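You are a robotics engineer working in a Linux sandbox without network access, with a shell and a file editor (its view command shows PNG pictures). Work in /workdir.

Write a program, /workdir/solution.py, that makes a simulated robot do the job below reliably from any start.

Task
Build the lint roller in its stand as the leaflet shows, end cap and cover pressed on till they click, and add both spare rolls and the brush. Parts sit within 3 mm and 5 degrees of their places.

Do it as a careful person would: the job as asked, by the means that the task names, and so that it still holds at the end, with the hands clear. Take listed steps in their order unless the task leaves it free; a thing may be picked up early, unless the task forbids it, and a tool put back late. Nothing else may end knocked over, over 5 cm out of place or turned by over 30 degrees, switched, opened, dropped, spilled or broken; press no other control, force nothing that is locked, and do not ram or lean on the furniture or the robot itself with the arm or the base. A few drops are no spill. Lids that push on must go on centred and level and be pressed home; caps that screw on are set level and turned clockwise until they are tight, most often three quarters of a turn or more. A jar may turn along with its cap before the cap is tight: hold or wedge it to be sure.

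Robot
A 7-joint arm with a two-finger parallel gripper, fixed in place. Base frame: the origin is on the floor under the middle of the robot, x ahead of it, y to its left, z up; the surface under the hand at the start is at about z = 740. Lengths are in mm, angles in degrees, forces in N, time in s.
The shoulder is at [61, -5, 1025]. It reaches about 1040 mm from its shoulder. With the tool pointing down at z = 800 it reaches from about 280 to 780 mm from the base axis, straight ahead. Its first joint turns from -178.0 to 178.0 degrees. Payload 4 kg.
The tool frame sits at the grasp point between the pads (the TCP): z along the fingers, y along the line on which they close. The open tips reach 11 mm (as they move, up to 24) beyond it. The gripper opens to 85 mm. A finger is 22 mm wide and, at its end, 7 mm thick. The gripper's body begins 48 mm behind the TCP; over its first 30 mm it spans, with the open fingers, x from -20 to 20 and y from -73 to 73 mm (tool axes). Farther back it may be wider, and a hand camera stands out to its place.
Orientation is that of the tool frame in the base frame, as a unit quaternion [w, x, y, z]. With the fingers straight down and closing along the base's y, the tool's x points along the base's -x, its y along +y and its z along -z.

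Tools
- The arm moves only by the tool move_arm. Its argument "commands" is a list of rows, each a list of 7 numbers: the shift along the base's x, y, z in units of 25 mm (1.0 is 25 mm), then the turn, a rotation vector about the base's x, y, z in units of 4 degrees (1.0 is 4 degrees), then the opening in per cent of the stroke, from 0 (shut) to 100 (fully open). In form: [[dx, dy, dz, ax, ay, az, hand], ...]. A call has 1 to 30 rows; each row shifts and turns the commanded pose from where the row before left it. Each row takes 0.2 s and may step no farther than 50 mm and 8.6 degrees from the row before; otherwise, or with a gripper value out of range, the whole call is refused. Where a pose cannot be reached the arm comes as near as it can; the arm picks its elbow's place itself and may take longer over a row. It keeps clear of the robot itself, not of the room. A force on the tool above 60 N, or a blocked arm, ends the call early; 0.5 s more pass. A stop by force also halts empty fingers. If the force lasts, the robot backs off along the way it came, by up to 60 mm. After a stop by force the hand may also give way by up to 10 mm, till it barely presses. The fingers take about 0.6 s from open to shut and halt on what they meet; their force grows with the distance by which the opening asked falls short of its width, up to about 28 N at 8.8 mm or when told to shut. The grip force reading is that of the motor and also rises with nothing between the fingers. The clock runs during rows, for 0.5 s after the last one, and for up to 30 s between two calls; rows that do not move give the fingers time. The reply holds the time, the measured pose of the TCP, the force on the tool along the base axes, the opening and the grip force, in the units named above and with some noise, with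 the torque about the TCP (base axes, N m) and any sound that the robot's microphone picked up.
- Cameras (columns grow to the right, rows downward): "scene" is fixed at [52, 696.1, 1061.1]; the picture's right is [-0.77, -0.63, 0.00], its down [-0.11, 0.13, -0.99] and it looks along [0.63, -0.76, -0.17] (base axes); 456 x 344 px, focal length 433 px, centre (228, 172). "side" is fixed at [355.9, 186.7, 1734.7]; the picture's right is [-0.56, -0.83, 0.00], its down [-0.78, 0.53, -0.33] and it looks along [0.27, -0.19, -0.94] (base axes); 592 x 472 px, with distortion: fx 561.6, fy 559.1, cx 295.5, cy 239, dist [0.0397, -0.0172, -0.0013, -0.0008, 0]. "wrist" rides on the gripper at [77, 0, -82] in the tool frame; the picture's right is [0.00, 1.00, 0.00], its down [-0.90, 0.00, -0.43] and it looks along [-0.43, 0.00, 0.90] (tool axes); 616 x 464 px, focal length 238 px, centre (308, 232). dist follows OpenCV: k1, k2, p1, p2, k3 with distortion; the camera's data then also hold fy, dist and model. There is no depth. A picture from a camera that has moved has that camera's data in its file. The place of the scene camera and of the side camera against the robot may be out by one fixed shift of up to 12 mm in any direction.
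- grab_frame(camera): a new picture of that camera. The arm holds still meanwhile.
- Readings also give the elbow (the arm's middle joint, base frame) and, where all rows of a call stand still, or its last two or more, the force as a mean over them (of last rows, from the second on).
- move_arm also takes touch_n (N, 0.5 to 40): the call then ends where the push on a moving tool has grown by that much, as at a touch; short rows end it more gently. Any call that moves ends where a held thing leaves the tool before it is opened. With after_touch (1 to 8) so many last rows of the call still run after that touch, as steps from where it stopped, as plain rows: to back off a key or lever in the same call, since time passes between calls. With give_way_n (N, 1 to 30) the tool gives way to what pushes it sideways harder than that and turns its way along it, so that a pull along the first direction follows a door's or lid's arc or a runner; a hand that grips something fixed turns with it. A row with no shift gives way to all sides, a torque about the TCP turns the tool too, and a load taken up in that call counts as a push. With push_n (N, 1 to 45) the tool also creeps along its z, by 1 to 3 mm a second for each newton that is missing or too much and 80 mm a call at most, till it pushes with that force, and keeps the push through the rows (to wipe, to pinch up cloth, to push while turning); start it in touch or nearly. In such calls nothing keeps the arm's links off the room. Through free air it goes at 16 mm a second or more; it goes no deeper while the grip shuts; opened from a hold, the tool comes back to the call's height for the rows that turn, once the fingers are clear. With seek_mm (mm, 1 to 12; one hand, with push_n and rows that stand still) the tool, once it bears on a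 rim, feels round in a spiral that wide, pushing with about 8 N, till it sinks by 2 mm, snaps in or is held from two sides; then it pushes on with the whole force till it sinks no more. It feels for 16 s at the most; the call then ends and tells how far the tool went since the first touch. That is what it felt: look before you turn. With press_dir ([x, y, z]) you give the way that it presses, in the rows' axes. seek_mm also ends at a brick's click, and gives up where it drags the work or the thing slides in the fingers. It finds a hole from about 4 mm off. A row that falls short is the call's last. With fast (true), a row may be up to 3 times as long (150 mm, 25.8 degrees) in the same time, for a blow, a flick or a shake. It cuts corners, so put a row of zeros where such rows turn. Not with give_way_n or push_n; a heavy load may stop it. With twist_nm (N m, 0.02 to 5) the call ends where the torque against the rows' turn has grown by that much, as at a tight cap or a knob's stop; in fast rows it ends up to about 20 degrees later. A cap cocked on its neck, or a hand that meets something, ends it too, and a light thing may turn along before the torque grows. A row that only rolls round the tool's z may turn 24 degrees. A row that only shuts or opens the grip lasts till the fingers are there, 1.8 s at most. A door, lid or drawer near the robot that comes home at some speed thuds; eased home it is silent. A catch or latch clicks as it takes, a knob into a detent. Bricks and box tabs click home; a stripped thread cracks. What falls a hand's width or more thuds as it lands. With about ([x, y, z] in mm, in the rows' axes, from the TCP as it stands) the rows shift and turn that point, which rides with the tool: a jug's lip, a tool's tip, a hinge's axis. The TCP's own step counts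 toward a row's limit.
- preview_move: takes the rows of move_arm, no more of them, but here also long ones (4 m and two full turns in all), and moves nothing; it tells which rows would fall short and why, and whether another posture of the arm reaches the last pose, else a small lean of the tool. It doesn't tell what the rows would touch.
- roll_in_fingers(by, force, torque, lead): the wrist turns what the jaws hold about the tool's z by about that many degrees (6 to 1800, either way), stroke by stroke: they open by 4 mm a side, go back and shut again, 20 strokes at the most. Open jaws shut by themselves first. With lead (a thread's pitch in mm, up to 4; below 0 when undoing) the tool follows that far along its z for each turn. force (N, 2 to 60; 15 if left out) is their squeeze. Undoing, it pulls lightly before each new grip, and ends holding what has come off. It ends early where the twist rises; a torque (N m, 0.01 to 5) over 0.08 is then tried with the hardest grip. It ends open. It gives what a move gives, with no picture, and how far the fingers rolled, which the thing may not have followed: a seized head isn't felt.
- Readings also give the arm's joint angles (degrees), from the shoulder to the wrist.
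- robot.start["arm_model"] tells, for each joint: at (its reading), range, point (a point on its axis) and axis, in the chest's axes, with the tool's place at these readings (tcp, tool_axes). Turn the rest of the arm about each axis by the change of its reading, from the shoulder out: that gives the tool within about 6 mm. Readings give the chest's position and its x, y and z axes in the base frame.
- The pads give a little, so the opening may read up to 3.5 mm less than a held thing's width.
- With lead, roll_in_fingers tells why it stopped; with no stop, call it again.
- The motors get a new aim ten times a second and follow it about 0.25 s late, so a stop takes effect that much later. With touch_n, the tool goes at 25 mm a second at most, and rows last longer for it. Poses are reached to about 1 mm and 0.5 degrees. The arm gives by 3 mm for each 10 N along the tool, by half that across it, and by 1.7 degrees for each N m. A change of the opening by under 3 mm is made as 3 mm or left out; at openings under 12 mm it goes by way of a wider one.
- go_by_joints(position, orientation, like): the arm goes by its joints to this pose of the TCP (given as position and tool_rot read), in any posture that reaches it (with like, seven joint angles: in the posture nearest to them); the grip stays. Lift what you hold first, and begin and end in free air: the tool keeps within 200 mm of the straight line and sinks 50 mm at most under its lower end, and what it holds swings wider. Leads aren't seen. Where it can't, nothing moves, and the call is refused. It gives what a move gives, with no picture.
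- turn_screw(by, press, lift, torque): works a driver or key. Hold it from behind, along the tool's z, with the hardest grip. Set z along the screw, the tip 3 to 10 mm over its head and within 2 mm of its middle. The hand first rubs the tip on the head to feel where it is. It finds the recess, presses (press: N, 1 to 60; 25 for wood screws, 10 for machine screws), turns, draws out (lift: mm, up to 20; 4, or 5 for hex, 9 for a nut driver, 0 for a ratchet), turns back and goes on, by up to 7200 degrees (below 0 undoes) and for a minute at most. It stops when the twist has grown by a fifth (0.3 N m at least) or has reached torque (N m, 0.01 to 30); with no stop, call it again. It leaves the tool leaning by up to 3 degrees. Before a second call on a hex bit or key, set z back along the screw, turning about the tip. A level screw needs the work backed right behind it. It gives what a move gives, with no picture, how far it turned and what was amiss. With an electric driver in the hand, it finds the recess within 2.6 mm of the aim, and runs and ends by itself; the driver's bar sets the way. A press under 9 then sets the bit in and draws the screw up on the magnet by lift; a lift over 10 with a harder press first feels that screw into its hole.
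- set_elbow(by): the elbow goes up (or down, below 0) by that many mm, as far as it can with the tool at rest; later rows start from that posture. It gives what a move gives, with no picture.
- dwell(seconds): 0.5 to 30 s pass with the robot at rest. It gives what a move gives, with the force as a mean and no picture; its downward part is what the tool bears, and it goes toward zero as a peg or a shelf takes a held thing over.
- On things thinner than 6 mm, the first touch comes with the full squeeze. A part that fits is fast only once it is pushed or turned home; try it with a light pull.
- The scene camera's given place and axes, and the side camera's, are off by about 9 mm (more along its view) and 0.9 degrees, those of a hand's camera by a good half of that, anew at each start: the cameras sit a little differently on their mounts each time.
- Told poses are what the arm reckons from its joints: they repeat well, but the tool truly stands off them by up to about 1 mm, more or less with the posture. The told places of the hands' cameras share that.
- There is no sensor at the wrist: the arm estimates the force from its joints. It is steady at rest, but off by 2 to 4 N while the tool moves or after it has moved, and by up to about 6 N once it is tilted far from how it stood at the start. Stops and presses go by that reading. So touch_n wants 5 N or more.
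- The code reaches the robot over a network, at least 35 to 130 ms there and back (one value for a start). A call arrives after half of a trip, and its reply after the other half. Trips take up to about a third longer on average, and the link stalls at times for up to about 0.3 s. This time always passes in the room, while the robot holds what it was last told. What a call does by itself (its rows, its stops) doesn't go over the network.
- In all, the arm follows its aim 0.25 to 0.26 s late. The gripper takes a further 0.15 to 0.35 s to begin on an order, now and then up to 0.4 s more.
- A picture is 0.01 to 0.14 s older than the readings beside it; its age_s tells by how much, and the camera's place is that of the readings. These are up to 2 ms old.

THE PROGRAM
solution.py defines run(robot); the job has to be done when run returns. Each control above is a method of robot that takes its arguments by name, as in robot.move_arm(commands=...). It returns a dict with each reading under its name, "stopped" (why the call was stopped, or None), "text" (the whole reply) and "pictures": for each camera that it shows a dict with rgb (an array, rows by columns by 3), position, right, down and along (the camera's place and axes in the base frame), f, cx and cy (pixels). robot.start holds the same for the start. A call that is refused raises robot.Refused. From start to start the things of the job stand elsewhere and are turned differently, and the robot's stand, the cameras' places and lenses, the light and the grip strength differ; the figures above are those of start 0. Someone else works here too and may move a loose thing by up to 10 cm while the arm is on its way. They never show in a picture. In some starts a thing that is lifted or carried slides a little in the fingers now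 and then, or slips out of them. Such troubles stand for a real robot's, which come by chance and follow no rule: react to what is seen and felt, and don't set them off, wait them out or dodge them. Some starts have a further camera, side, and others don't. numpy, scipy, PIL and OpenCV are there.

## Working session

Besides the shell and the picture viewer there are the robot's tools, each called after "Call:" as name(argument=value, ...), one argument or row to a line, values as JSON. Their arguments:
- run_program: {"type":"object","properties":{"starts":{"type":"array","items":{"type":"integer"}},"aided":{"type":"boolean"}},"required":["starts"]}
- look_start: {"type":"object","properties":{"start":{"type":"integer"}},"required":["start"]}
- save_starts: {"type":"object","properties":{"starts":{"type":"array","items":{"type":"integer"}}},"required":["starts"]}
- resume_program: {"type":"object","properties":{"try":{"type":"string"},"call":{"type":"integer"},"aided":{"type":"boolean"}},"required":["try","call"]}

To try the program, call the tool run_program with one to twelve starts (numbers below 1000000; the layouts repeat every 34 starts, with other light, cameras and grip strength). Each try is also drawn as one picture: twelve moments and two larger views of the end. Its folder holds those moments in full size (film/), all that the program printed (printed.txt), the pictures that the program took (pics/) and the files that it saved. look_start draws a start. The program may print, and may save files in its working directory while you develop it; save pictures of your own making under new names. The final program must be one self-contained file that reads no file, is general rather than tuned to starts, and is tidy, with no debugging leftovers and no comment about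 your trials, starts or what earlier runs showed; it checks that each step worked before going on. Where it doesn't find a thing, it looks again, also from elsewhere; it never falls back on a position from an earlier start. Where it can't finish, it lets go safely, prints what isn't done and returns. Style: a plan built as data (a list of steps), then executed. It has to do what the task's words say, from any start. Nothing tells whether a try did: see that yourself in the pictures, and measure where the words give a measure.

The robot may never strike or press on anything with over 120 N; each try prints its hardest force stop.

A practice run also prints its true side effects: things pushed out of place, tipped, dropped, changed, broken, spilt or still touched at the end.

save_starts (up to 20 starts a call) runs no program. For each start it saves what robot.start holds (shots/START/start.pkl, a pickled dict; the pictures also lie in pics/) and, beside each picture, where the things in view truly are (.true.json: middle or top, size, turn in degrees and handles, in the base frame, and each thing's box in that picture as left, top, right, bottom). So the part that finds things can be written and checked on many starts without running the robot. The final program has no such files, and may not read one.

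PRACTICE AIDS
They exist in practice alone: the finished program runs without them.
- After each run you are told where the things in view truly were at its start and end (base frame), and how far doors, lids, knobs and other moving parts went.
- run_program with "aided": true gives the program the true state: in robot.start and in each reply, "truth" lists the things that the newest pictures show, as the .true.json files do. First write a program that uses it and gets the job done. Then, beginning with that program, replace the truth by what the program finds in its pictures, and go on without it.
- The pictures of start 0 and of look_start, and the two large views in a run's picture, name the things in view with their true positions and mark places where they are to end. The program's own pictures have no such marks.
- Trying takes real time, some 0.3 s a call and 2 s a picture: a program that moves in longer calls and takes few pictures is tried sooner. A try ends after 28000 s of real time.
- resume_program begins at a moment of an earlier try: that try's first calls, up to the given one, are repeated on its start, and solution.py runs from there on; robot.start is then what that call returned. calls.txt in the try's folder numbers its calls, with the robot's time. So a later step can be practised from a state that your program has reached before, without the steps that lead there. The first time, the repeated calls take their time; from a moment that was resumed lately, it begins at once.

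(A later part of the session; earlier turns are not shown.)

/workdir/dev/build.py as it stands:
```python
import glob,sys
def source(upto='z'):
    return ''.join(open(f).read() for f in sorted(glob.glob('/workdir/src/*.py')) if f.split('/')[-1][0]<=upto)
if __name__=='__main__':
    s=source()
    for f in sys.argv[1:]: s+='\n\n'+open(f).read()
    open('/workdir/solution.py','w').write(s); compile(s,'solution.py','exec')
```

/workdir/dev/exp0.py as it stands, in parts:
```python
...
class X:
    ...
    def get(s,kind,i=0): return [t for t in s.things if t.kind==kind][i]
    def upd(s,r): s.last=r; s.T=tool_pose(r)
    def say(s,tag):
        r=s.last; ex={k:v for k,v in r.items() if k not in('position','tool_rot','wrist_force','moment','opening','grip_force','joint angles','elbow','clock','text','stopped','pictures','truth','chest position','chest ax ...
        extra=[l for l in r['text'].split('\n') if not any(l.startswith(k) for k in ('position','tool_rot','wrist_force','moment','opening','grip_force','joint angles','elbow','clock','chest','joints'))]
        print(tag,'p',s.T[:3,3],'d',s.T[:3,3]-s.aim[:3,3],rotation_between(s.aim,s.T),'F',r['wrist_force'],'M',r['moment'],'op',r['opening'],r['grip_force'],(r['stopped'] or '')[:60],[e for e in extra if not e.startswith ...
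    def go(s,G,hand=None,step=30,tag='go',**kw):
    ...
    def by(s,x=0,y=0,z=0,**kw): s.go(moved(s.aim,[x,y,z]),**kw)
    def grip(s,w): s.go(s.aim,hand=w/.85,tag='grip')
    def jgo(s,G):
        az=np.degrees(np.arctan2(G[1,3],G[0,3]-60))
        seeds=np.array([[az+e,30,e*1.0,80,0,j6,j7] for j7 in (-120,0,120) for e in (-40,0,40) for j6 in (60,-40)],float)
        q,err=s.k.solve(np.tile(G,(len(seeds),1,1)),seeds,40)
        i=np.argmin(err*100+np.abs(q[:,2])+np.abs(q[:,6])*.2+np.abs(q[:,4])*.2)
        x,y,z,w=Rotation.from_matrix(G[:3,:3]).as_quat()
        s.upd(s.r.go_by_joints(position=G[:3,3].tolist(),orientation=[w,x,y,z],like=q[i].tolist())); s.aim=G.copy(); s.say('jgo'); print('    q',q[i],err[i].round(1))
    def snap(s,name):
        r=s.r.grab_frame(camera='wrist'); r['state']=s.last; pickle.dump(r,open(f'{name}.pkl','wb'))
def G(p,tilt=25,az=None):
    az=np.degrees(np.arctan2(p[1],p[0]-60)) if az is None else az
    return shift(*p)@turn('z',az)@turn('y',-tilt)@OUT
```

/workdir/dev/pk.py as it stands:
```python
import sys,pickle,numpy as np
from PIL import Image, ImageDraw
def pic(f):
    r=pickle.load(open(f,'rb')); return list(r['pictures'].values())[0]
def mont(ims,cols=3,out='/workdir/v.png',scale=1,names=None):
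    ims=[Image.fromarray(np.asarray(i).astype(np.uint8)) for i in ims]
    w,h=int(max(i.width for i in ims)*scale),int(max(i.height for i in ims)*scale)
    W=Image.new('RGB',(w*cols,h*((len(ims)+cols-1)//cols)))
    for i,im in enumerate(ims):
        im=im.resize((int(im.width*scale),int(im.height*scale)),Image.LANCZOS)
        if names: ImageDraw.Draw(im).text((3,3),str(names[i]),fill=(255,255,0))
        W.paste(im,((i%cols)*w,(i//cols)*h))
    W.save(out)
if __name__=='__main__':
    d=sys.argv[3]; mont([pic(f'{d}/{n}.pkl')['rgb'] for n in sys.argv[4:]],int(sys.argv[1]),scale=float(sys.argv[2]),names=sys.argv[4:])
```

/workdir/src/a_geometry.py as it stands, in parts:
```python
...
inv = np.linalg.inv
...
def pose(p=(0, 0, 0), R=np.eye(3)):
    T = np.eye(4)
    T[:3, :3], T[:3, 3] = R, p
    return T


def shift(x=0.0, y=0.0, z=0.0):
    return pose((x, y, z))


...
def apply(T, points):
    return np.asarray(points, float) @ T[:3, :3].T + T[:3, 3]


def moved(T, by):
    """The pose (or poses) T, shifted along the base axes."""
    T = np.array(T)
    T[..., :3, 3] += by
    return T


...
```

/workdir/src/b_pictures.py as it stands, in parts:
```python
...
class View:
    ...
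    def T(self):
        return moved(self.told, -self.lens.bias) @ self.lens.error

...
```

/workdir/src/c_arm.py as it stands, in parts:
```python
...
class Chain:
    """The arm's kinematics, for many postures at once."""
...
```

View /workdir/v.png

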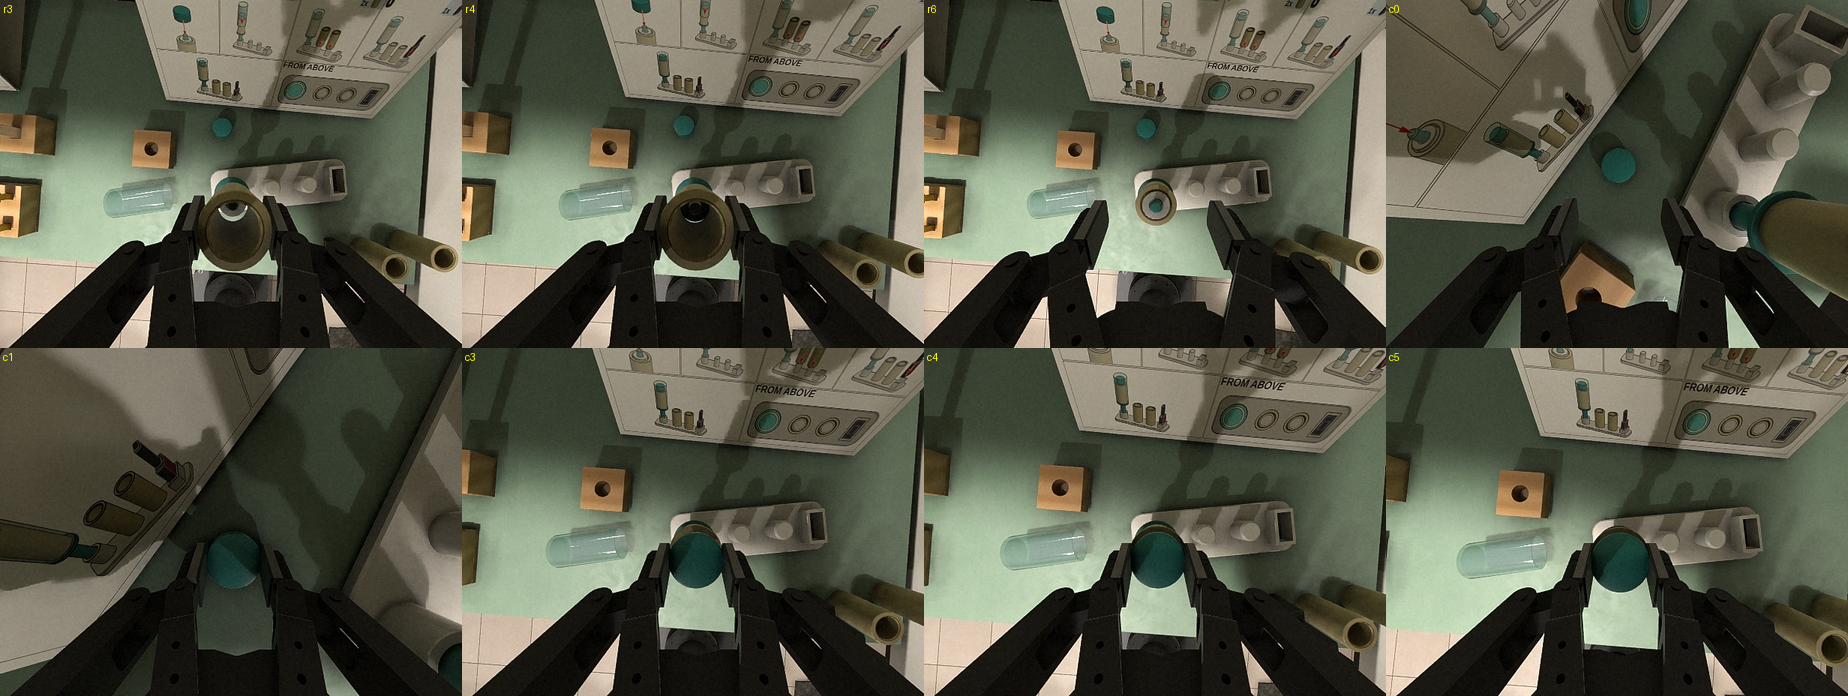

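```bash
cd /workdir && tail -16 runs/010_start0/calls.txt; cat > dev/e1.py <<'EOF'
def run(robot):
    a=X(robot,0); st=a.get('stand'); sock=apply(st.T,[-95,0,0]); print(sock); a.hand=0
    a.by(x=-5,z=16); a.grip(65); a.by(z=90); a.snap('k0')
    c=a.get('cover'); ax=c.T[:3,2]; az=np.degrees(np.arctan2(ax[1],ax[0])); p=apply(c.T,[0,0,75])
    g=G(p,-15,az)@shift(z=-4); rel=inv(c.T)@g
    a.jgo(moved(g,[0,0,230])); a.grip(85); a.snap('k1'); a.go(moved(g,[0,0,80]),touch_n=8); a.snap('k2'); a.go(g,touch_n=8); a.snap('k3'); a.grip(52); a.grip(48); a.snap('k4'); a.by(z=250); a.snap('k5')
    f=lambda z: G(sock+[0,0,z+75],75)@shift(z=-4)
    a.jgo(f(240)); a.snap('k6'); a.go(f(200)); a.snap('k7'); a.go(f(170),step=2,touch_n=6); a.snap('k8')
    if a.last['stopped']:
        a.upd(robot.move_arm(commands=[[0,0,0,0,0,0,a.hand]]*3,push_n=8,seek_mm=4,press_dir=[0,0,-1])); a.say('seek'); a.aim=a.T.copy()
    a.go(moved(a.aim,[0,0,f(80)[2,3]-a.aim[2,3]]),step=4,touch_n=8); a.snap('k9')
    a.grip(85); a.snap('k10'); a.go(a.aim@shift(z=-70)); a.snap('k11'); a.by(z=120); a.grip(0); a.snap('k12')
    f=lambda z: G(sock+[0,0,z],0)@shift(z=-24)
    a.jgo(f(240)); a.snap('k13'); a.go(f(180),step=3,touch_n=6)
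    for i in range(12): a.by(z=-2.5)
EOF
python3 dev/build.py dev/exp0.py dev/e1.py
```

```text
71 112.7 s go_by_joints
72 113.4 s move_arm
73 113.5 s grab_frame
74 116.1 s move_arm
75 116.2 s grab_frame
76 116.9 s move_arm
77 117.7 s move_arm
78 118.5 s move_arm
79 119.3 s move_arm
80 120.0 s move_arm
81 120.8 s move_arm
82 121.6 s move_arm
83 122.4 s move_arm
84 123.2 s move_arm
85 123.9 s move_arm
86 124.0 s grab_frame
```

Call:
resume_program(
  try="010_start0",
  call=82,
  aided=true,
)

```text
start 0: the program ran to its end; ended at 192 s after 46 calls; force stops 0; side effects: lr cover is still touched; picture: runs/011_start0/film.png
truly, at the start (base frame, mm): roller stand middle [687.0, -50.0, 767.0], turned -80.0 degrees; roller handle middle [661.0, 377.0, 825.0], turned -159.0 degrees; spool middle [567.0, 105.0, 781.0], turned 145.0 degrees; sticky roll middle [571.0, -231.0, 780.0], turned -100.0 degrees; sticky roll middle [591.0, -309.0, 780.0], turned 3.0 degrees; sticky roll middle [576.0, 14.0, 780.0], turned -81.0 degrees; clothes brush middle [566.0, -166.0, 795.0], turned 100.0 degrees; end cap middle [794.0, 70.0, 748.0], turned -30.0 degrees; roller cover middle [642.0, 215.0, 767.0], turned 102.0 degrees
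truly, at the end (base frame, mm): roller stand middle [687.0, -50.0, 767.0], turned -80.0 degrees; roller handle middle [673.0, 43.0, 839.0], turned 175.0 degrees; spool middle [673.0, 43.0, 873.0], turned 138.0 degrees; sticky roll middle [571.0, -231.0, 780.0], turned -100.0 degrees; sticky roll middle [591.0, -309.0, 780.0], turned 3.0 degrees; sticky roll middle [674.0, 44.0, 872.0], turned -72.0 degrees; clothes brush middle [566.0, -166.0, 795.0], turned 100.0 degrees; end cap middle [674.0, 44.0, 923.0], turned 28.0 degrees; roller cover middle [673.0, 44.0, 885.0], turned -176.0 degrees; handle block middle [740.0, 200.0, 755.0], turned -90.0 degrees; leaflet middle [937.0, -24.0, 873.0], turned -91.0 degrees; airer post middle [750.0, 445.0, 847.0], turned -90.0 degrees; sock peg middle [633.0, 453.0, 779.0], turned -90.0 degrees
F [0.0, 2.5, 2.2] M [-0.17, 0.47, -0.38] op 54.4 18.5   
go p [668.3  42.5 909.7] d [ 0.6  0.2 12.6] [ 0.1 -0.1  0.1] F [-0.1, 1.8, 3.4] M [-0.12, 0.46, -0.25] op 54.4 17.8 stopped in row 23: the force on the tool changed by as much   
grip p [667.6  42.2 909.2] d [-0.1 -0.1 -0.5] [ 0.  -0.1 -0.1] F [1.0, 1.6, 1.4] M [-0.17, 0.38, -0.29] op 85.1 0.1   
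go p [600.2  37.9 927.7] d [-0.1  0.3 -0.1] [ 0.  -0.1 -0.1] F [0.2, 1.5, 1.2] M [-0.1, 0.36, -0.3] op 85.1 0.1   
go p [ 599.7   37.2 1047.6] d [-0.6 -0.4 -0.2] [ 0.1 -0.1  0.1] F [-0.3, 4.3, 1.9] M [-0.34, 0.35, -0.85] op 85.1 0.0   
grip p [ 599.7   37.7 1047.7] d [-0.6  0.1 -0.1] [ 0.  -0.1 -0.1] F [0.6, 2.1, 1.6] M [-0.26, 0.39, -0.47] op 0.0 22.4   
jgo p [ 672.    42.6 1004.5] d [ 0.4 -0.  -0.6] [ 0.1 -0.2 -0.2] F [-1.9, -0.3, 0.9] M [0.2, -0.24, 0.06] op 0.0 22.7   
    q [ 4.1 45.2  0.8 45.9 -0.5 88.8  0.4] 0.0
go p [672.2  42.5 963.8] d [ 0.6 -0.1 18.7] [ 0.1 -0.2 -0.2] F [-2.3, -1.4, 2.9] M [0.27, -0.21, 0.0] op 0.0 17.9 stopped in row 16: the force on the tool changed by as much   
go p [672.1  42.5 963.8] d [ 0.5 -0.1  2.5] [ 0.1 -0.2 -0.2] F [-2.2, -1.5, 5.4] M [0.3, -0.12, 0.0] op 0.0 18.4   
go p [672.   42.1 963.6] d [ 0.4 -0.5  4.8] [ 0.1 -0.5 -0.2] F [-3.8, -1.5, 9.4] M [0.25, -0.32, 0.03] op 0.0 18.2   
go p [672.1  42.9 963.6] d [0.5 0.3 7.3] [ 0.1 -0.5 -0.2] F [-1.6, -2.2, 11.5] M [0.25, -0.1, 0.07] op 0.0 18.9   
go p [672.6  42.3 963.5] d [ 1.  -0.3  9.7] [ 0.1 -0.7 -0.2] F [-2.1, -0.9, 14.9] M [0.06, -0.07, 0.04] op 0.0 18.3   
go p [672.4  42.6 963.2] d [ 0.8 -0.  11.9] [ 0.1 -0.8 -0.2] F [-2.5, -1.1, 17.0] M [0.11, -0.01, 0.06] op 0.0 17.7   
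go p [673.1  42.9 962.6] d [ 1.5  0.3 13.8] [ 0.1 -0.8 -0.2] F [-1.8, 0.7, 19.4] M [-0.08, 0.12, 0.08] op 0.0 17.5  ['heard: snap'] ['heard']
go p [673.4  43.  962.6] d [ 1.8  0.4 16.3] [ 0.1 -0.9 -0.2] F [-3.0, 0.9, 22.7] M [-0.19, -0.01, 0.13] op 0.0 18.3   
go p [673.7  43.  962.3] d [ 2.1  0.4 18.5] [ 0.  -0.6 -0.2] F [-5.2, 0.6, 23.9] M [-0.17, -0.17, 0.09] op 0.0 18.1   
go p [673.9  42.9 962.3] d [ 2.3  0.3 21. ] [ 0.  -0.7 -0.2] F [-5.4, 0.3, 27.7] M [-0.13, -0.06, 0.11] op 0.0 17.8   
go p [674.2  42.8 962.3] d [ 2.6  0.2 23.5] [ 0.  -0.8 -0.2] F [-5.8, 0.1, 32.1] M [-0.09, 0.03, 0.11] op 0.0 17.9   
go p [674.4  43.2 962.5] d [ 2.8  0.6 26.2] [ 0.  -0.9 -0.2] F [-5.5, -0.7, 34.2] M [-0.01, 0.18, 0.02] op 0.0 17.8   
go p [674.7  43.2 962.5] d [ 3.1  0.6 28.7] [ 0.  -1.  -0.2] F [-4.0, -0.2, 38.5] M [0.04, 0.37, -0.01] op 0.0 18.4
```

```bash
cd /workdir && head -23 runs/011_start0/printed.txt | cut -c1-300; python3 dev/pk.py 4 0.75 runs/011_start0 k0 k2 k3 k4 k5 k6 k7 k8 k9 k10 k11 k13
```

```text
[671.6  42.6 741.1]
go p [660.9  41.7 940.1] d [ -3.5  -0.4 -15.4] [0.1 1.2 0. ] F [0.6, 0.9, 5.1] M [-0.17, 0.0, -0.11] op 37.8 27.9   
grip p [659.9  42.  937. ] d [ -4.5  -0.1 -18.5] [0.2 1.9 0.1] F [-0.3, 1.2, 0.9] M [-0.1, 0.06, -0.08] op 64.6 0.1   
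go p [ 659.8   42.1 1028. ] d [ -4.6   0.  -17.5] [ 0.1  1.9 -0.1] F [-0.5, 0.9, 1.2] M [-0.17, 0.16, -0.24] op 64.6 0.0   
jgo p [ 638.   236.6 1001.9] d [ 0.2 -0.4 -0.4] [ 0.1  0.1 -0.1] F [-0.4, -1.5, 0.2] M [0.29, -0.1, 0.0] op 64.6 0.0   
    q [ 26.   52.2 -11.4  35.3  23.2  98.2  70.8] 0.0
grip p [ 638.   236.5 1002. ] d [ 0.2 -0.5 -0.3] [ 0.1  0.1 -0.1] F [-0.5, -1.4, 0.5] M [0.29, -0.1, 0.03] op 84.8 0.0   
go p [637.8 237.2 852.4] d [0.  0.2 0.1] [-0.   0.1 -0.2] F [-0.7, 0.1, -0.9] M [0.05, -0.05, 0.05] op 84.8 0.1   
go p [637.8 236.9 771.7] d [ 0.  -0.1 -0.6] [-0.   0.1 -0.2] F [-2.1, -1.1, 2.2] M [0.18, -0.14, 0.18] op 84.8 0.0   
grip p [637.8 236.9 771.8] d [ 0.  -0.1 -0.5] [-0.   0.1 -0.2] F [-2.0, -1.4, 2.2] M [0.24, -0.11, 0.17] op 54.4 17.7   
grip p [637.8 236.9 771.8] d [ 0.  -0.1 -0.5] [-0.   0.1 -0.2] F [-2.1, -0.9, 2.3] M [0.13, -0.17, 0.17] op 54.4 17.7   
go p [ 637.9  237.  1022.3] d [0.1 0.  0. ] [ 0.   0.2 -0.1] F [1.1, 0.8, -0.2] M [-0.17, 0.24, -0.04] op 54.4 18.1   
jgo p [ 667.7   42.2 1057.2] d [-0.  -0.1  0.1] [-0.1  0.2  0. ] F [0.0, 3.1, 0.8] M [-0.23, 0.26, -0.51] op 54.4 17.4   
    q [  3.8  22.5   0.1 129.1   0.4 -46.6  -0.2] 0.0
go p [ 667.6   42.3 1016.7] d [-0.1 -0.  -0.4] [-0.1  0.2  0. ] F [-0.5, 0.5, 3.7] M [-0.17, 0.59, -0.18] op 54.4 18.1   
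go p [667.8  42.5 987.1] d [ 0.1  0.2 -0. ] [-0.1  0.2  0.1] F [0.0, 2.5, 2.2] M [-0.17, 0.47, -0.38] op 54.4 18.5   
go p [668.3  42.5 909.7] d [ 0.6  0.2 12.6] [ 0.1 -0.1  0.1] F [-0.1, 1.8, 3.4] M [-0.12, 0.46, -0.25] op 54.4 17.8 stopped in row 23: the force on the tool changed by as much   
grip p [667.6  42.2 909.2] d [-0.1 -0.1 -0.5] [ 0.  -0.1 -0.1] F [1.0, 1.6, 1.4] M [-0.17, 0.38, -0.29] op 85.1 0.1   
go p [600.2  37.9 927.7] d [-0.1  0.3 -0.1] [ 0.  -0.1 -0.1] F [0.2, 1.5, 1.2] M [-0.1, 0.36, -0.3] op 85.1 0.1   
go p [ 599.7   37.2 1047.6] d [-0.6 -0.4 -0.2] [ 0.1 -0.1  0.1] F [-0.3, 4.3, 1.9] M [-0.34, 0.35, -0.85] op 85.1 0.0   
grip p [ 599.7   37.7 1047.7] d [-0.6  0.1 -0.1] [ 0.  -0.1 -0.1] F [0.6, 2.1, 1.6] M [-0.26, 0.39, -0.47] op 0.0 22.4   
jgo p [ 672.    42.6 1004.5] d [ 0.4 -0.  -0.6] [ 0.1 -0.2 -0.2] F [-1.9, -0.3, 0.9] M [0.2, -0.24, 0.06] op 0.0 22.7   
    q [ 4.1 45.2  0.8 45.9 -0.5 88.8  0.4] 0.0
```

View /workdir/v.png

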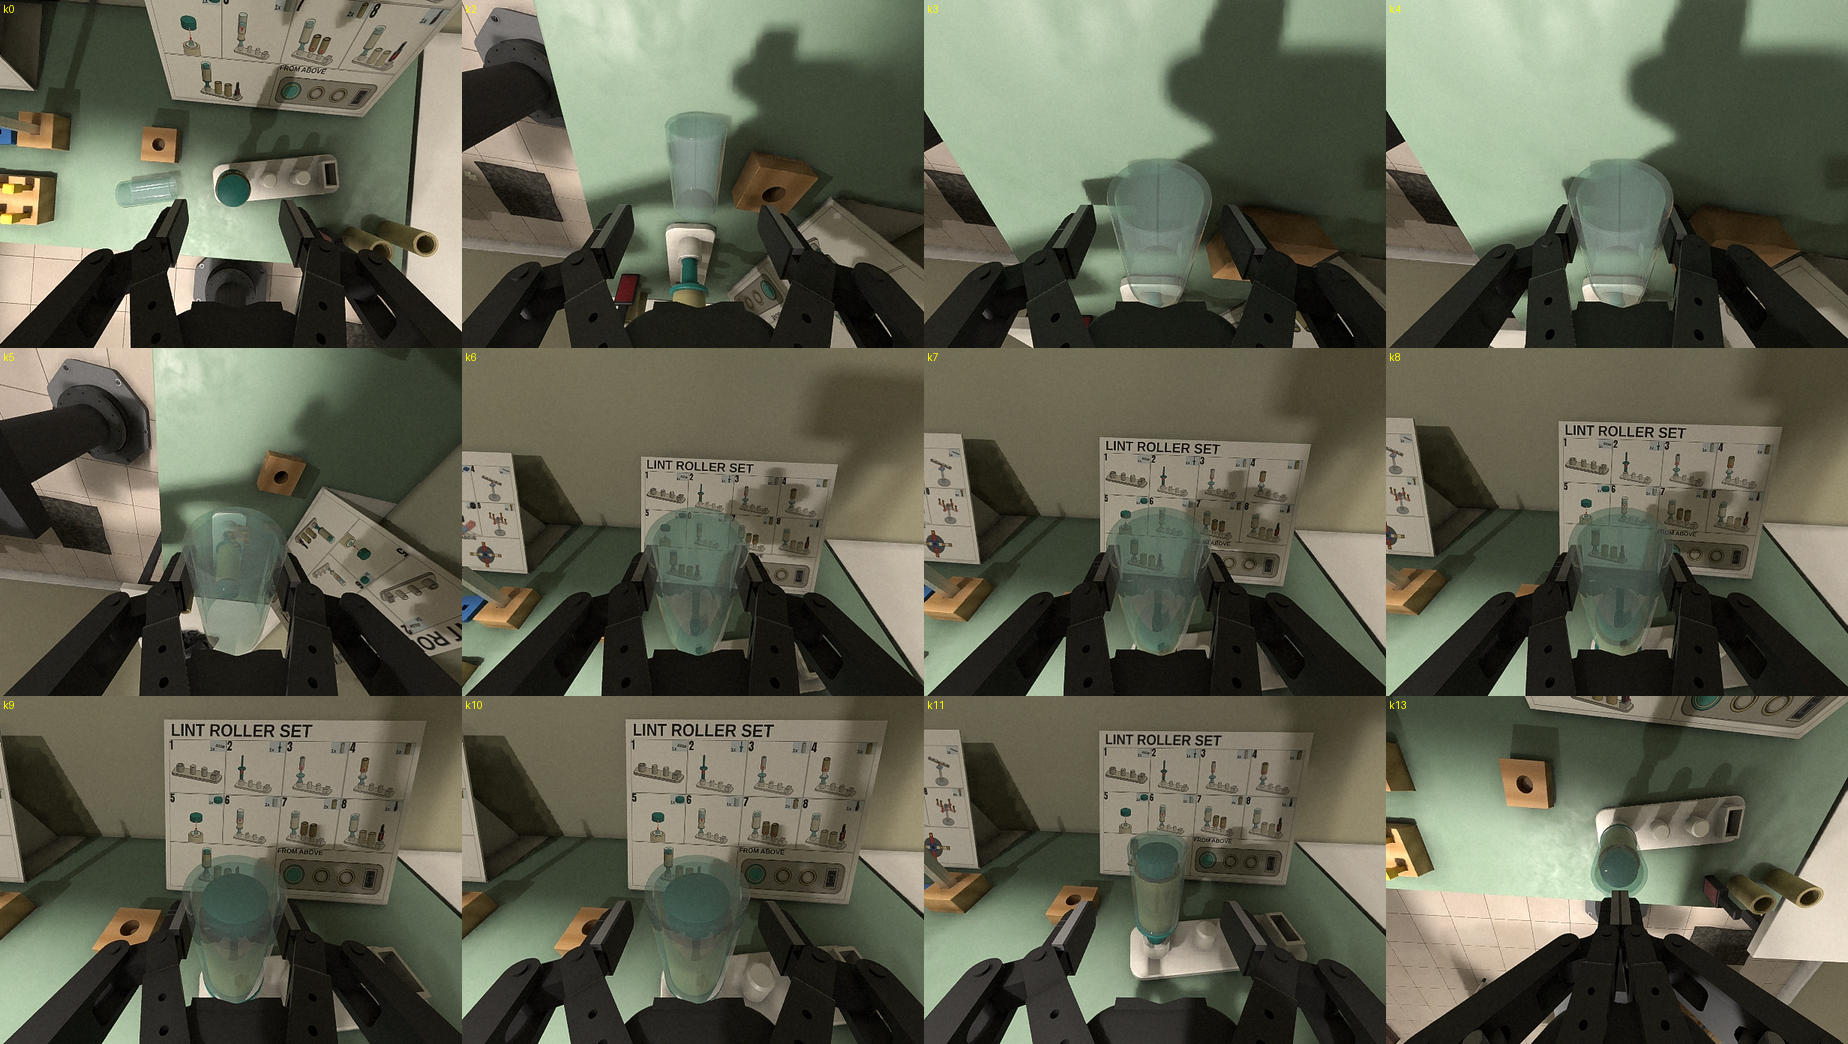

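```bash
cd /workdir && tail -3 runs/011_start0/calls.txt; cat > dev/e1.py <<'EOF'
def run(robot):
    a=X(robot,0); st=a.get('stand'); a.hand=0
    a.by(z=110)
    def seek():
        a.upd(robot.move_arm(commands=[[0,0,0,0,0,0,a.hand]]*3,push_n=8,seek_mm=5,press_dir=[0,0,-1])); a.say('seek'); a.aim=a.T.copy()
    p=a.get('roll',1).T[:3,3]; peg=apply(st.T,[-22,0,0])
    a.jgo(G(p+[0,0,200])); a.grip(62); a.go(G(p+[0,0,68])); a.grip(36); a.by(z=150); a.jgo(G(peg+[0,0,220])); a.go(G(peg+[0,0,68+70])); a.snap('p0')
    for dx,dy in ((0,0),(1,0),(2,0),(3,0),(0,2),(0,3),(-2,0),(4,0)):
        a.go(G(peg+[dx,dy,68+62])); a.go(G(peg+[dx,dy,68+30]),step=2,touch_n=6,tag=f'try {dx} {dy}')
        if dx!=4: a.by(z=741+68+62-a.aim[2,3],tag='up')
    seek(); a.by(z=-20,step=3,touch_n=7); a.grip(62); a.by(z=100)
    b=a.get('brush'); p=b.T[:3,3]; yaw=np.degrees(np.arctan2(b.T[1,0],b.T[0,0])); sy=np.degrees(np.arctan2(st.T[1,0],st.T[0,0])); slot=apply(st.T,[104.3,0,0]); print(yaw,sy)
    a.jgo(G(p+[0,0,220],20,yaw-90)); a.grip(36); a.go(G(p+[0,0,95],20,yaw-90)); a.snap('b0'); a.grip(0); a.by(z=120); a.snap('b1')
    a.jgo(G(slot+[0,0,230],20,sy+90)); a.go(G(slot+[0,0,95+45],20,sy+90)); a.snap('b2')
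    for dx,dy,dw in ((0,0,0),(1,0,0),(2,0,0),(0,1,0),(0,2,0),(0,0,2),(0,0,4),(3,3,0)):
        a.go(G(slot+[dx,dy,95+45],20,sy+90+dw)); a.go(G(slot+[dx,dy,95+20],20,sy+90+dw),step=2,touch_n=6,tag=f'try {dx} {dy} {dw}')
        if dx!=3: a.by(z=741+95+45-a.aim[2,3],tag='up')
    seek(); a.by(z=-20,step=3,touch_n=7); a.grip(36); a.by(z=100); a.snap('b3')
EOF
python3 dev/build.py dev/exp0.py dev/e1.py
```

```text
126 190.8 s move_arm
127 191.6 s move_arm
128 192.4 s move_arm
```

Call:
resume_program(
  try="011_start0",
  call=128,
  aided=true,
)

```text
start 0: the program ran to its end; ended at 307 s after 74 calls; force stops 0; side effects: none; picture: runs/012_start0/film.png
truly, at the start (base frame, mm): roller stand middle [687.0, -50.0, 767.0], turned -80.0 degrees; roller handle middle [661.0, 377.0, 825.0], turned -159.0 degrees; spool middle [567.0, 105.0, 781.0], turned 145.0 degrees; sticky roll middle [571.0, -231.0, 780.0], turned -100.0 degrees; sticky roll middle [591.0, -309.0, 780.0], turned 3.0 degrees; sticky roll middle [576.0, 14.0, 780.0], turned -81.0 degrees; clothes brush middle [566.0, -166.0, 795.0], turned 100.0 degrees; end cap middle [794.0, 70.0, 748.0], turned -30.0 degrees; roller cover middle [642.0, 215.0, 767.0], turned 102.0 degrees
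truly, at the end (base frame, mm): roller stand middle [687.0, -50.0, 767.0], turned -81.0 degrees; roller handle middle [671.0, 43.0, 839.0], turned -178.0 degrees; spool middle [671.0, 43.0, 873.0], turned 146.0 degrees; sticky roll middle [571.0, -231.0, 780.0], turned -100.0 degrees; sticky roll middle [799.0, 1.0, 763.0], turned -122.0 degrees; sticky roll middle [672.0, 43.0, 872.0], turned -65.0 degrees; clothes brush middle [705.0, -153.0, 809.0], turned 99.0 degrees; end cap middle [671.0, 43.0, 923.0], turned 36.0 degrees; roller cover middle [671.0, 43.0, 885.0], turned -168.0 degrees; leaflet middle [937.0, -24.0, 873.0], turned -91.0 degrees; handle block middle [740.0, 200.0, 755.0], turned -90.0 degrees
, -0.08] op 14.1 27.4   
try 0 1 0 p [ 704.8 -153.2  856.4] d [ 0.1 -0.3  0.3] [0.1 0.  0. ] F [-1.1, 2.9, 2.1] M [-0.41, 0.09, -0.06] op 14.1 28.0   
up p [ 704.2 -152.6  882.4] d [-0.5  0.3  1.4] [0.1 0.  0. ] F [-0.8, 1.0, -0.1] M [-0.13, -0.11, -0.11] op 14.1 27.5   
go p [ 705.3 -151.9  882.1] d [0.6 0.  1. ] [0.1 0.  0. ] F [-2.0, 0.0, 1.2] M [-0.12, -0.14, -0.06] op 14.1 28.3   
try 0 2 0 p [ 704.6 -152.5  857.2] d [-0.1 -0.6  1.1] [-0.3 -0.  -0.1] F [0.1, -1.5, 1.5] M [-0.34, 0.18, 0.13] op 14.1 28.2   
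up p [ 704.6 -150.9  882.1] d [-0.1  1.   1.1] [0.1 0.  0. ] F [0.6, -0.4, 0.5] M [0.03, 0.25, -0.09] op 14.1 27.7   
go p [ 705.  -153.9  881.7] d [0.3 0.  0.6] [ 0.1 -0.   0.2] F [0.3, 1.9, 0.6] M [-0.33, 0.29, -0.15] op 14.1 27.7   
try 0 0 2 p [ 704.6 -153.6  872.5] d [-0.1  0.3 16.4] [-0.1  0.1 -0. ] F [-1.2, 1.2, 1.6] M [-0.24, 0.05, -0.11] op 14.1 27.4 stopped in row 9: the force on the tool changed by as much a  
up p [ 705.  -154.3  881. ] d [ 0.3 -0.4  0. ] [ 0.  -0.   0.2] F [-1.4, 0.3, -1.6] M [-0.05, -0.11, -0.08] op 14.1 27.7   
go p [ 705.  -154.   880.9] d [ 0.3 -0.1 -0.2] [-0.   0.  -0.2] F [0.5, 1.0, -1.0] M [-0.19, 0.09, -0.15] op 14.1 27.9   
try 0 0 4 p [ 705.2 -153.5  872.9] d [ 0.5  0.4 16.8] [-0.   0.  -0.3] F [0.3, 0.2, 0.8] M [-0.03, 0.14, 0.06] op 14.1 28.0 stopped in row 7: the force on the tool changed by as much a  
up p [ 704.3 -153.6  880.6] d [-0.4  0.3 -0.4] [-0.   0.  -0.2] F [-1.0, -0.1, 0.7] M [-0.1, 0.14, -0.09] op 14.1 28.2   
go p [ 707.4 -151.   881.1] d [-0.3 -0.1 -0. ] [ 0.  -0.   0.3] F [-1.0, 1.6, 0.5] M [-0.21, -0.06, -0.15] op 14.1 27.8   
try 3 3 0 p [ 707.5 -150.5  873.8] d [-0.2  0.4 17.7] [-0.  -0.  -0.1] F [0.2, -0.9, 3.9] M [0.02, 0.34, 0.05] op 14.1 28.3 stopped in row 7: the force on the tool changed by as much a  
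seek p [ 704.2 -150.4  850. ] d [ -3.5   0.5 -23.8] [-2.1 -0.2 -0.2] F [-2.3, 0.7, 1.1] M [0.05, -0.1, 0.03] op 14.1 28.1 stopped in row 3: it sank and bears again, or is held from t ['the tool went since the first touch: [-3.7, 0.1, -23.8]'] ['the tool went since the first touch']
go p [ 704.2 -150.4  850. ] d [ 0.  0. 20.] [0. 0. 0.] F [-3.2, 0.2, 1.6] M [0.0, -0.24, 0.02] op 14.1 27.8 stopped in row 3: the force on the tool changed by as much a  
grip p [ 704.2 -150.4  849.9] d [ 0.   0.  -0.1] [0. 0. 0.] F [-2.8, 0.2, 1.3] M [-0.02, -0.28, 0.0] op 35.8 0.0   
go p [ 703.8 -150.7  949.3] d [-0.4 -0.3 -0.7] [-0.   0.1 -0. ] F [-1.4, 1.6, -0.6] M [-0.28, -0.13, -0.19] op 35.8 0.1
```

```bash
cd /workdir && grep -E "^(try|seek|grip)" runs/012_start0/printed.txt | cut -c1-230; grep -A2 seek runs/012_start0/printed.txt | cut -c1-200; python3 dev/pk.py 3 0.75 runs/012_start0 p0 b0 b1 b2 b3
```

```text
grip p [ 590.9 -309.8  941.5] d [-0.1 -0.2  0.4] [ 0.   0.1 -0.3] F [-0.7, -0.6, 0.2] M [0.09, 0.02, 0.04] op 62.1 0.1   
grip p [ 590.5 -309.7  809.1] d [-0.5 -0.1 -0. ] [ 0.1  0.1 -0.3] F [-2.8, 2.1, -1.6] M [-0.44, -0.25, -0.17] op 41.9 13.8   
try 0 0 p [702.2 -34.3 864.9] d [18.5 -4.9 25.8] [ 7.7 -4.1  1.6] F [-1.0, 0.5, 0.6] M [-0.1, 0.06, -0.09] op 41.9 14.2 stopped in row 29: the force on the tool changed by as much   
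try 1 0 p [702.9 -34.5 864.7] d [18.2 -5.1 25.6] [ 7.8 -4.1  1.6] F [-1.2, -0.7, 1.6] M [-0.19, 0.12, 0.0] op 41.9 13.6 stopped in row 7: the force on the tool changed by as much a  
try 2 0 p [703.6 -34.4 864.8] d [17.9 -5.  25.7] [ 7.8 -4.1  1.7] F [0.6, -0.4, 0.3] M [-0.05, 0.1, 0.17] op 41.9 14.6 stopped in row 6: the force on the tool changed by as much a  
try 3 0 p [705.1 -34.4 864.3] d [18.4 -5.  25.2] [ 8.1 -4.2  1.7] F [0.8, -0.6, 1.2] M [-0.15, 0.26, 0.16] op 41.9 14.2 stopped in row 6: the force on the tool changed by as much a  
try 0 2 p [702.4 -33.2 869.1] d [18.7 -5.8 30. ] [ 7.8 -4.1  1.4] F [1.0, -1.4, 0.6] M [-0.06, 0.22, -0.11] op 41.6 13.4 stopped in row 4: the force on the tool changed by as much a  
try 0 3 p [703.1 -32.9 868.8] d [19.4 -6.5 29.7] [ 7.8 -4.4  1.6] F [0.6, -1.7, -0.4] M [-0.09, 0.32, -0.03] op 41.6 14.0 stopped in row 5: the force on the tool changed by as much a  
try -2 0 p [699.9 -34.1 864.7] d [18.2 -4.7 25.6] [ 7.9 -4.3  1.8] F [0.5, -2.0, 3.3] M [0.04, 0.21, 0.18] op 41.9 14.5 stopped in row 6: the force on the tool changed by as much a  
try 4 0 p [707.  -34.2 863.9] d [19.3 -4.8 24.8] [ 7.8 -4.6  1.8] F [-0.5, -1.8, 0.8] M [0.04, -0.08, 0.07] op 41.9 14.3 stopped in row 8: the force on the tool changed by as much a  
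seek p [703.5 -37.5 855.7] d [15.8 -8.1 -8.2] [ 7.2 -4.1  3.9] F [-2.6, 1.8, 0.2] M [-0.31, -0.12, -0.21] op 41.3 11.8 stopped in row 3: it sank and bears again, or is held from t ['the tool went since the first touch: [-3.5, -3.3
grip p [703.7 -38.9 852. ] d [ 0.2 -1.4  0. ] [ 0.2 -0.3 -0.2] F [-1.2, 0.9, 2.4] M [-0.37, 0.06, -0.05] op 62.1 0.0   
grip p [ 566.6 -167.4  961. ] d [ 0.7 -0.  -0.1] [ 0.   0.2 -0. ] F [0.4, 1.7, 0.4] M [-0.35, 0.18, -0.04] op 36.5 0.0   
grip p [ 566.2 -167.7  835.9] d [ 0.3 -0.3 -0.2] [ 0.   0.1 -0. ] F [-0.8, -0.8, 3.0] M [0.07, 0.09, 0.05] op 14.1 28.2   
try 0 0 0 p [ 704.9 -153.7  856.4] d [0.2 0.2 0.3] [0.1 0.  0. ] F [-1.3, 1.0, 2.1] M [-0.2, 0.09, 0.07] op 14.1 27.9   
try 1 0 0 p [ 705.2 -154.   871.7] d [-0.5 -0.1 15.6] [-0.1 -0.  -0. ] F [-0.5, 0.9, 1.9] M [-0.2, 0.19, -0.15] op 14.1 27.9 stopped in row 8: the force on the tool changed by as much a  
try 2 0 0 p [ 706.  -154.2  872.7] d [-0.7 -0.3 16.6] [0.  0.1 0.1] F [-0.9, 0.0, -0.7] M [0.05, -0.04, 0.07] op 14.1 27.7 stopped in row 8: the force on the tool changed by as much a  
try 0 1 0 p [ 704.8 -153.2  856.4] d [ 0.1 -0.3  0.3] [0.1 0.  0. ] F [-1.1, 2.9, 2.1] M [-0.41, 0.09, -0.06] op 14.1 28.0   
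try 0 2 0 p [ 704.6 -152.5  857.2] d [-0.1 -0.6  1.1] [-0.3 -0.  -0.1] F [0.1, -1.5, 1.5] M [-0.34, 0.18, 0.13] op 14.1 28.2   
try 0 0 2 p [ 704.6 -153.6  872.5] d [-0.1  0.3 16.4] [-0.1  0.1 -0. ] F [-1.2, 1.2, 1.6] M [-0.24, 0.05, -0.11] op 14.1 27.4 stopped in row 9: the force on the tool changed by as much a  
try 0 0 4 p [ 705.2 -153.5  872.9] d [ 0.5  0.4 16.8] [-0.   0.  -0.3] F [0.3, 0.2, 0.8] M [-0.03, 0.14, 0.06] op 14.1 28.0 stopped in row 7: the force on the tool changed by as much a  
try 3 3 0 p [ 707.5 -150.5  873.8] d [-0.2  0.4 17.7] [-0.  -0.  -0.1] F [0.2, -0.9, 3.9] M [0.02, 0.34, 0.05] op 14.1 28.3 stopped in row 7: the force on the tool changed by as much a  
seek p [ 704.2 -150.4  850. ] d [ -3.5   0.5 -23.8] [-2.1 -0.2 -0.2] F [-2.3, 0.7, 1.1] M [0.05, -0.1, 0.03] op 14.1 28.1 stopped in row 3: it sank and bears again, or is held from t ['the tool went since the first touch: [-3.7, 0
grip p [ 704.2 -150.4  849.9] d [ 0.   0.  -0.1] [0. 0. 0.] F [-2.8, 0.2, 1.3] M [-0.02, -0.28, 0.0] op 35.8 0.0   
seek p [703.5 -37.5 855.7] d [15.8 -8.1 -8.2] [ 7.2 -4.1  3.9] F [-2.6, 1.8, 0.2] M [-0.31, -0.12, -0.21] op 41.3 11.8 stopped in row 3: it sank and bears again, or is held from t ['the tool went sinc
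go p [704.4 -37.8 852. ] d [ 0.9 -0.3 16.3] [ 0.2 -0.2 -0.2] F [-0.4, -0.1, 0.7] M [-0.15, 0.13, -0.01] op 41.3 12.0 stopped in row 5: the force on the tool changed by as much a  
grip p [703.7 -38.9 852. ] d [ 0.2 -1.4  0. ] [ 0.2 -0.3 -0.2] F [-1.2, 0.9, 2.4] M [-0.37, 0.06, -0.05] op 62.1 0.0   
--
seek p [ 704.2 -150.4  850. ] d [ -3.5   0.5 -23.8] [-2.1 -0.2 -0.2] F [-2.3, 0.7, 1.1] M [0.05, -0.1, 0.03] op 14.1 28.1 stopped in row 3: it sank and bears again, or is held from t ['the tool went s
go p [ 704.2 -150.4  850. ] d [ 0.  0. 20.] [0. 0. 0.] F [-3.2, 0.2, 1.6] M [0.0, -0.24, 0.02] op 14.1 27.8 stopped in row 3: the force on the tool changed by as much a  
grip p [ 704.2 -150.4  849.9] d [ 0.   0.  -0.1] [0. 0. 0.] F [-2.8, 0.2, 1.3] M [-0.02, -0.28, 0.0] op 35.8 0.0   
```

View /workdir/v.png

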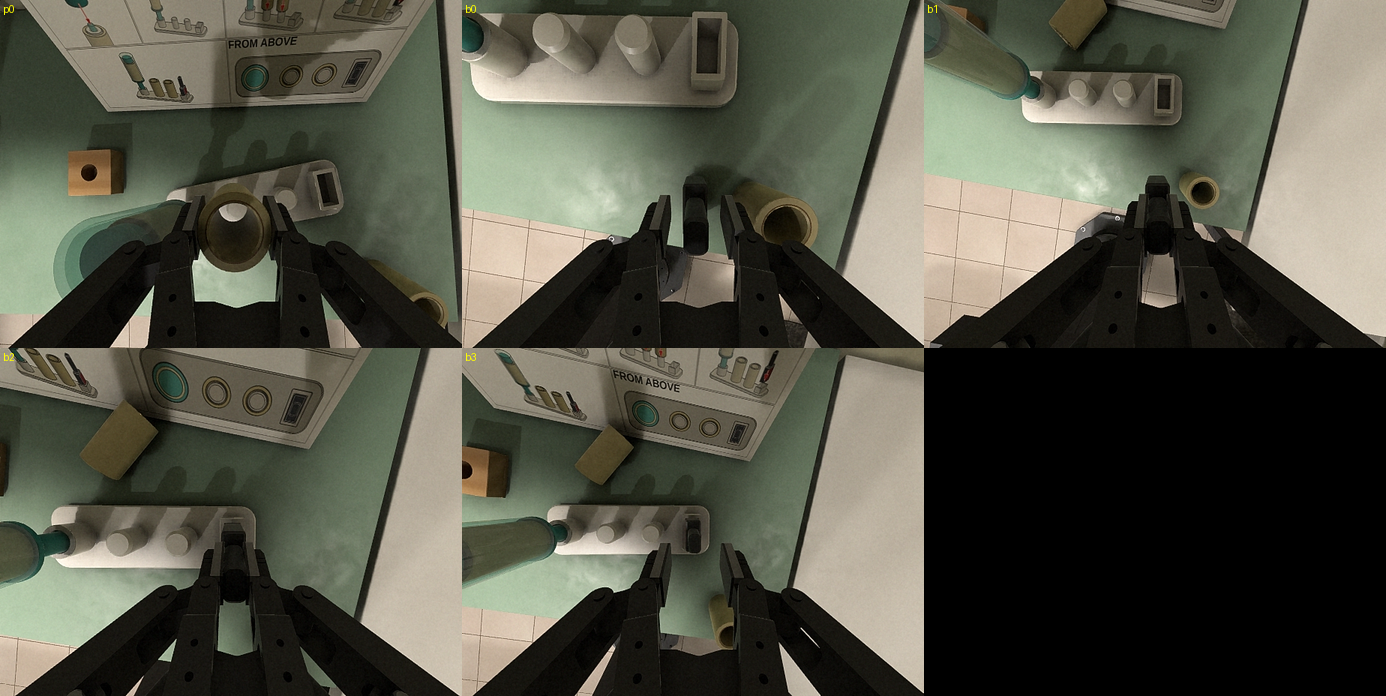

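```bash
cd /workdir && sed -n 1,16p runs/012_start0/printed.txt | cut -c1-330; cat runs/012_start0/printed.txt | grep -i heard | cut -c1-300; ls runs/012_start0 runs/012_start0/film
```

```text
go p [ 671.4   42.4 1043.2] d [ -2.8  -0.9 -29.2] [-0.   0.9  0.1] F [1.1, -0.1, 1.3] M [0.0, 0.39, -0.05] op 0.0 22.0   
jgo p [ 590.7 -310.   941.3] d [-0.3 -0.4  0.2] [ 0.1  0.2 -0.1] F [-1.4, -1.0, 0.0] M [0.07, -0.11, 0.05] op 0.0 23.0   
    q [-30.5  30.9  -0.2  90.7   0.   33.5   0.1] 0.0
grip p [ 590.9 -309.8  941.5] d [-0.1 -0.2  0.4] [ 0.   0.1 -0.3] F [-0.7, -0.6, 0.2] M [0.09, 0.02, 0.04] op 62.1 0.1   
go p [ 590.7 -310.   808.9] d [-0.3 -0.4 -0.2] [ 0.1  0.1 -0.3] F [-2.0, 1.2, -1.8] M [-0.27, -0.22, -0.08] op 62.1 0.1   
grip p [ 590.5 -309.7  809.1] d [-0.5 -0.1 -0. ] [ 0.1  0.1 -0.3] F [-2.8, 2.1, -1.6] M [-0.44, -0.25, -0.17] op 41.9 13.8   
go p [ 590.6 -309.2  959. ] d [-0.4  0.4 -0.1] [ 0.1  0.2 -0.3] F [-1.0, -1.0, -0.4] M [0.12, -0.03, -0.04] op 41.9 14.2   
jgo p [684.1 -29.2 961.4] d [0.4 0.2 0.3] [-0.1 -0.1 -0.1] F [-0.8, -0.2, 1.1] M [-0.03, 0.13, -0.06] op 41.9 13.8   
    q [-2.9 30.7 -0.1 86.8 -0.  37.5  0.1] 0.0
go p [693.6 -32.1 920.8] d [ 9.9 -2.7 41.7] [ 3.7 -2.   0.5] F [-1.8, 2.5, 6.5] M [-0.3, 0.25, -0.25] op 41.9 14.4 stopped in row 3: the arm was blocked (hand on something out  
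go p [702.4 -32.2 914.3] d [18.7 -2.8 43.2] [ 7.3 -4.2  1.5] F [-2.1, 2.2, -0.2] M [-0.38, -0.07, -0.29] op 41.6 14.6 stopped in row 2: the arm was blocked (hand on something out  
try 0 0 p [702.2 -34.3 864.9] d [18.5 -4.9 25.8] [ 7.7 -4.1  1.6] F [-1.0, 0.5, 0.6] M [-0.1, 0.06, -0.09] op 41.9 14.2 stopped in row 29: the force on the tool changed by as much   
up p [702.4 -34.1 871. ] d [18.7 -4.7  0. ] [ 7.5 -4.3  1.7] F [-0.3, -0.1, -0.2] M [-0.25, 0.21, -0.18] op 41.6 14.4   
go p [702.5 -34.2 871. ] d [17.8 -4.8 -0.1] [ 7.5 -4.3  1.7] F [-0.3, 0.0, -0.2] M [-0.25, 0.22, -0.19] op 41.9 14.1   
try 1 0 p [702.9 -34.5 864.7] d [18.2 -5.1 25.6] [ 7.8 -4.1  1.6] F [-1.2, -0.7, 1.6] M [-0.19, 0.12, 0.0] op 41.9 13.6 stopped in row 7: the force on the tool changed by as much a  
up p [703.1 -33.9 871.2] d [18.4 -4.5  0.2] [ 7.5 -4.3  1.7] F [-1.3, -1.1, 0.0] M [-0.14, 0.09, -0.14] op 41.9 13.9   
runs/012_start0:
b0.pkl
b1.pkl
b2.pkl
b3.pkl
calls.txt
film
film.png
p0.pkl
pics
printed.txt
solution.py

runs/012_start0/film:
00_121s.png
01_129s.png
02_146s.png
03_156s.png
04_179s.png
05_189s.png
06_215s.png
07_227s.png
08_261s.png
09_275s.png
10_307s.png
11_307s.png
```

```bash
cd /workdir
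cat > dev/e2.py <<'EOF'
def run(robot):
    a=X.__new__(X); a.r=robot; a.k=Chain(robot.start); a.upd(robot.start); a.aim=a.T.copy(); a.hand=100.
    log=open('log.txt','w'); known={}
    def say(tag):
        r=a.last
        if r['stopped'] or 'heard' in r: print('  ',tag,'t',r['clock'],r['stopped'],r.get('heard'),'op',r['opening'],a.T[:3,3],file=log)
    a.say=say
    def see(cam='wrist'):
        tr=robot.grab_frame(camera=cam)['truth']
        for t in tr:
            if t['name'] in('sticky roll','sock peg','spool'): continue
            if t['name'] in known and np.linalg.norm(np.subtract(t['centre'],known[t['name']]))>3: print('  MOVED',t['name'],known[t['name']],t['centre'],a.last['clock'],file=log)
            known[t['name']]=t['centre']
        return ([t for t in tr if t['name']=='spool'] or [None])[0]
    def jgo(g):
        import io,contextlib
        with contextlib.redirect_stdout(io.StringIO()): a.jgo(g)
    s=see('scene'); a.go(moved(a.aim,[0,0,1120-a.aim[2,3]])); jgo(G([520,100,1100],30)); s=see() or s
    for i in range(8):
        p=np.array(s['centre'])*[1,1,0]+[0,0,741]; tilt=25 if np.hypot(p[0]-60,p[1])<680 else 40
        jgo(G(p+[0,0,280],tilt)); a.grip(60); s=see()
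        if s is None or s['tilt']>10: print('lost',s,file=log); break
        if np.linalg.norm(np.subtract(s['centre'],p)[:2])>3: print('  spool moved',p,s['centre'],a.last['clock'],file=log); continue
        a.go(G(p+[0,0,66],tilt),touch_n=8); s=see()
        if np.linalg.norm(np.subtract(s['centre'],p)[:2])>3: print('  spool moved late',p,s['centre'],a.last['clock'],file=log); a.by(z=200); continue
        a.grip(0); out=[]
        def rel():
            t=see(); out.append(t and (np.round(np.subtract(t['centre'],a.T[:3,3])).astype(int).tolist(),t['tilt']))
        rel(); a.by(z=20,step=10); rel()
        if a.last['opening']>20: a.by(z=220); rel()
        if a.last['opening']>20: jgo(G([600,0,1030],tilt)); rel()
        if a.last['opening']>20: jgo(G(p+[0,0,290],tilt)); rel()
        if a.last['opening']>20: a.go(G(p+[0,0,90],tilt)); a.go(G(p+[0,0,60],tilt),step=3,touch_n=6) 
        a.grip(60); a.by(z=150); s=see()
        print(i,a.last['clock'],out,s and (s['centre'],s['tilt']),file=log)
        if s is None: break
EOF
python3 dev/build.py dev/exp0.py dev/e2.py
```

```text
(no output)
```

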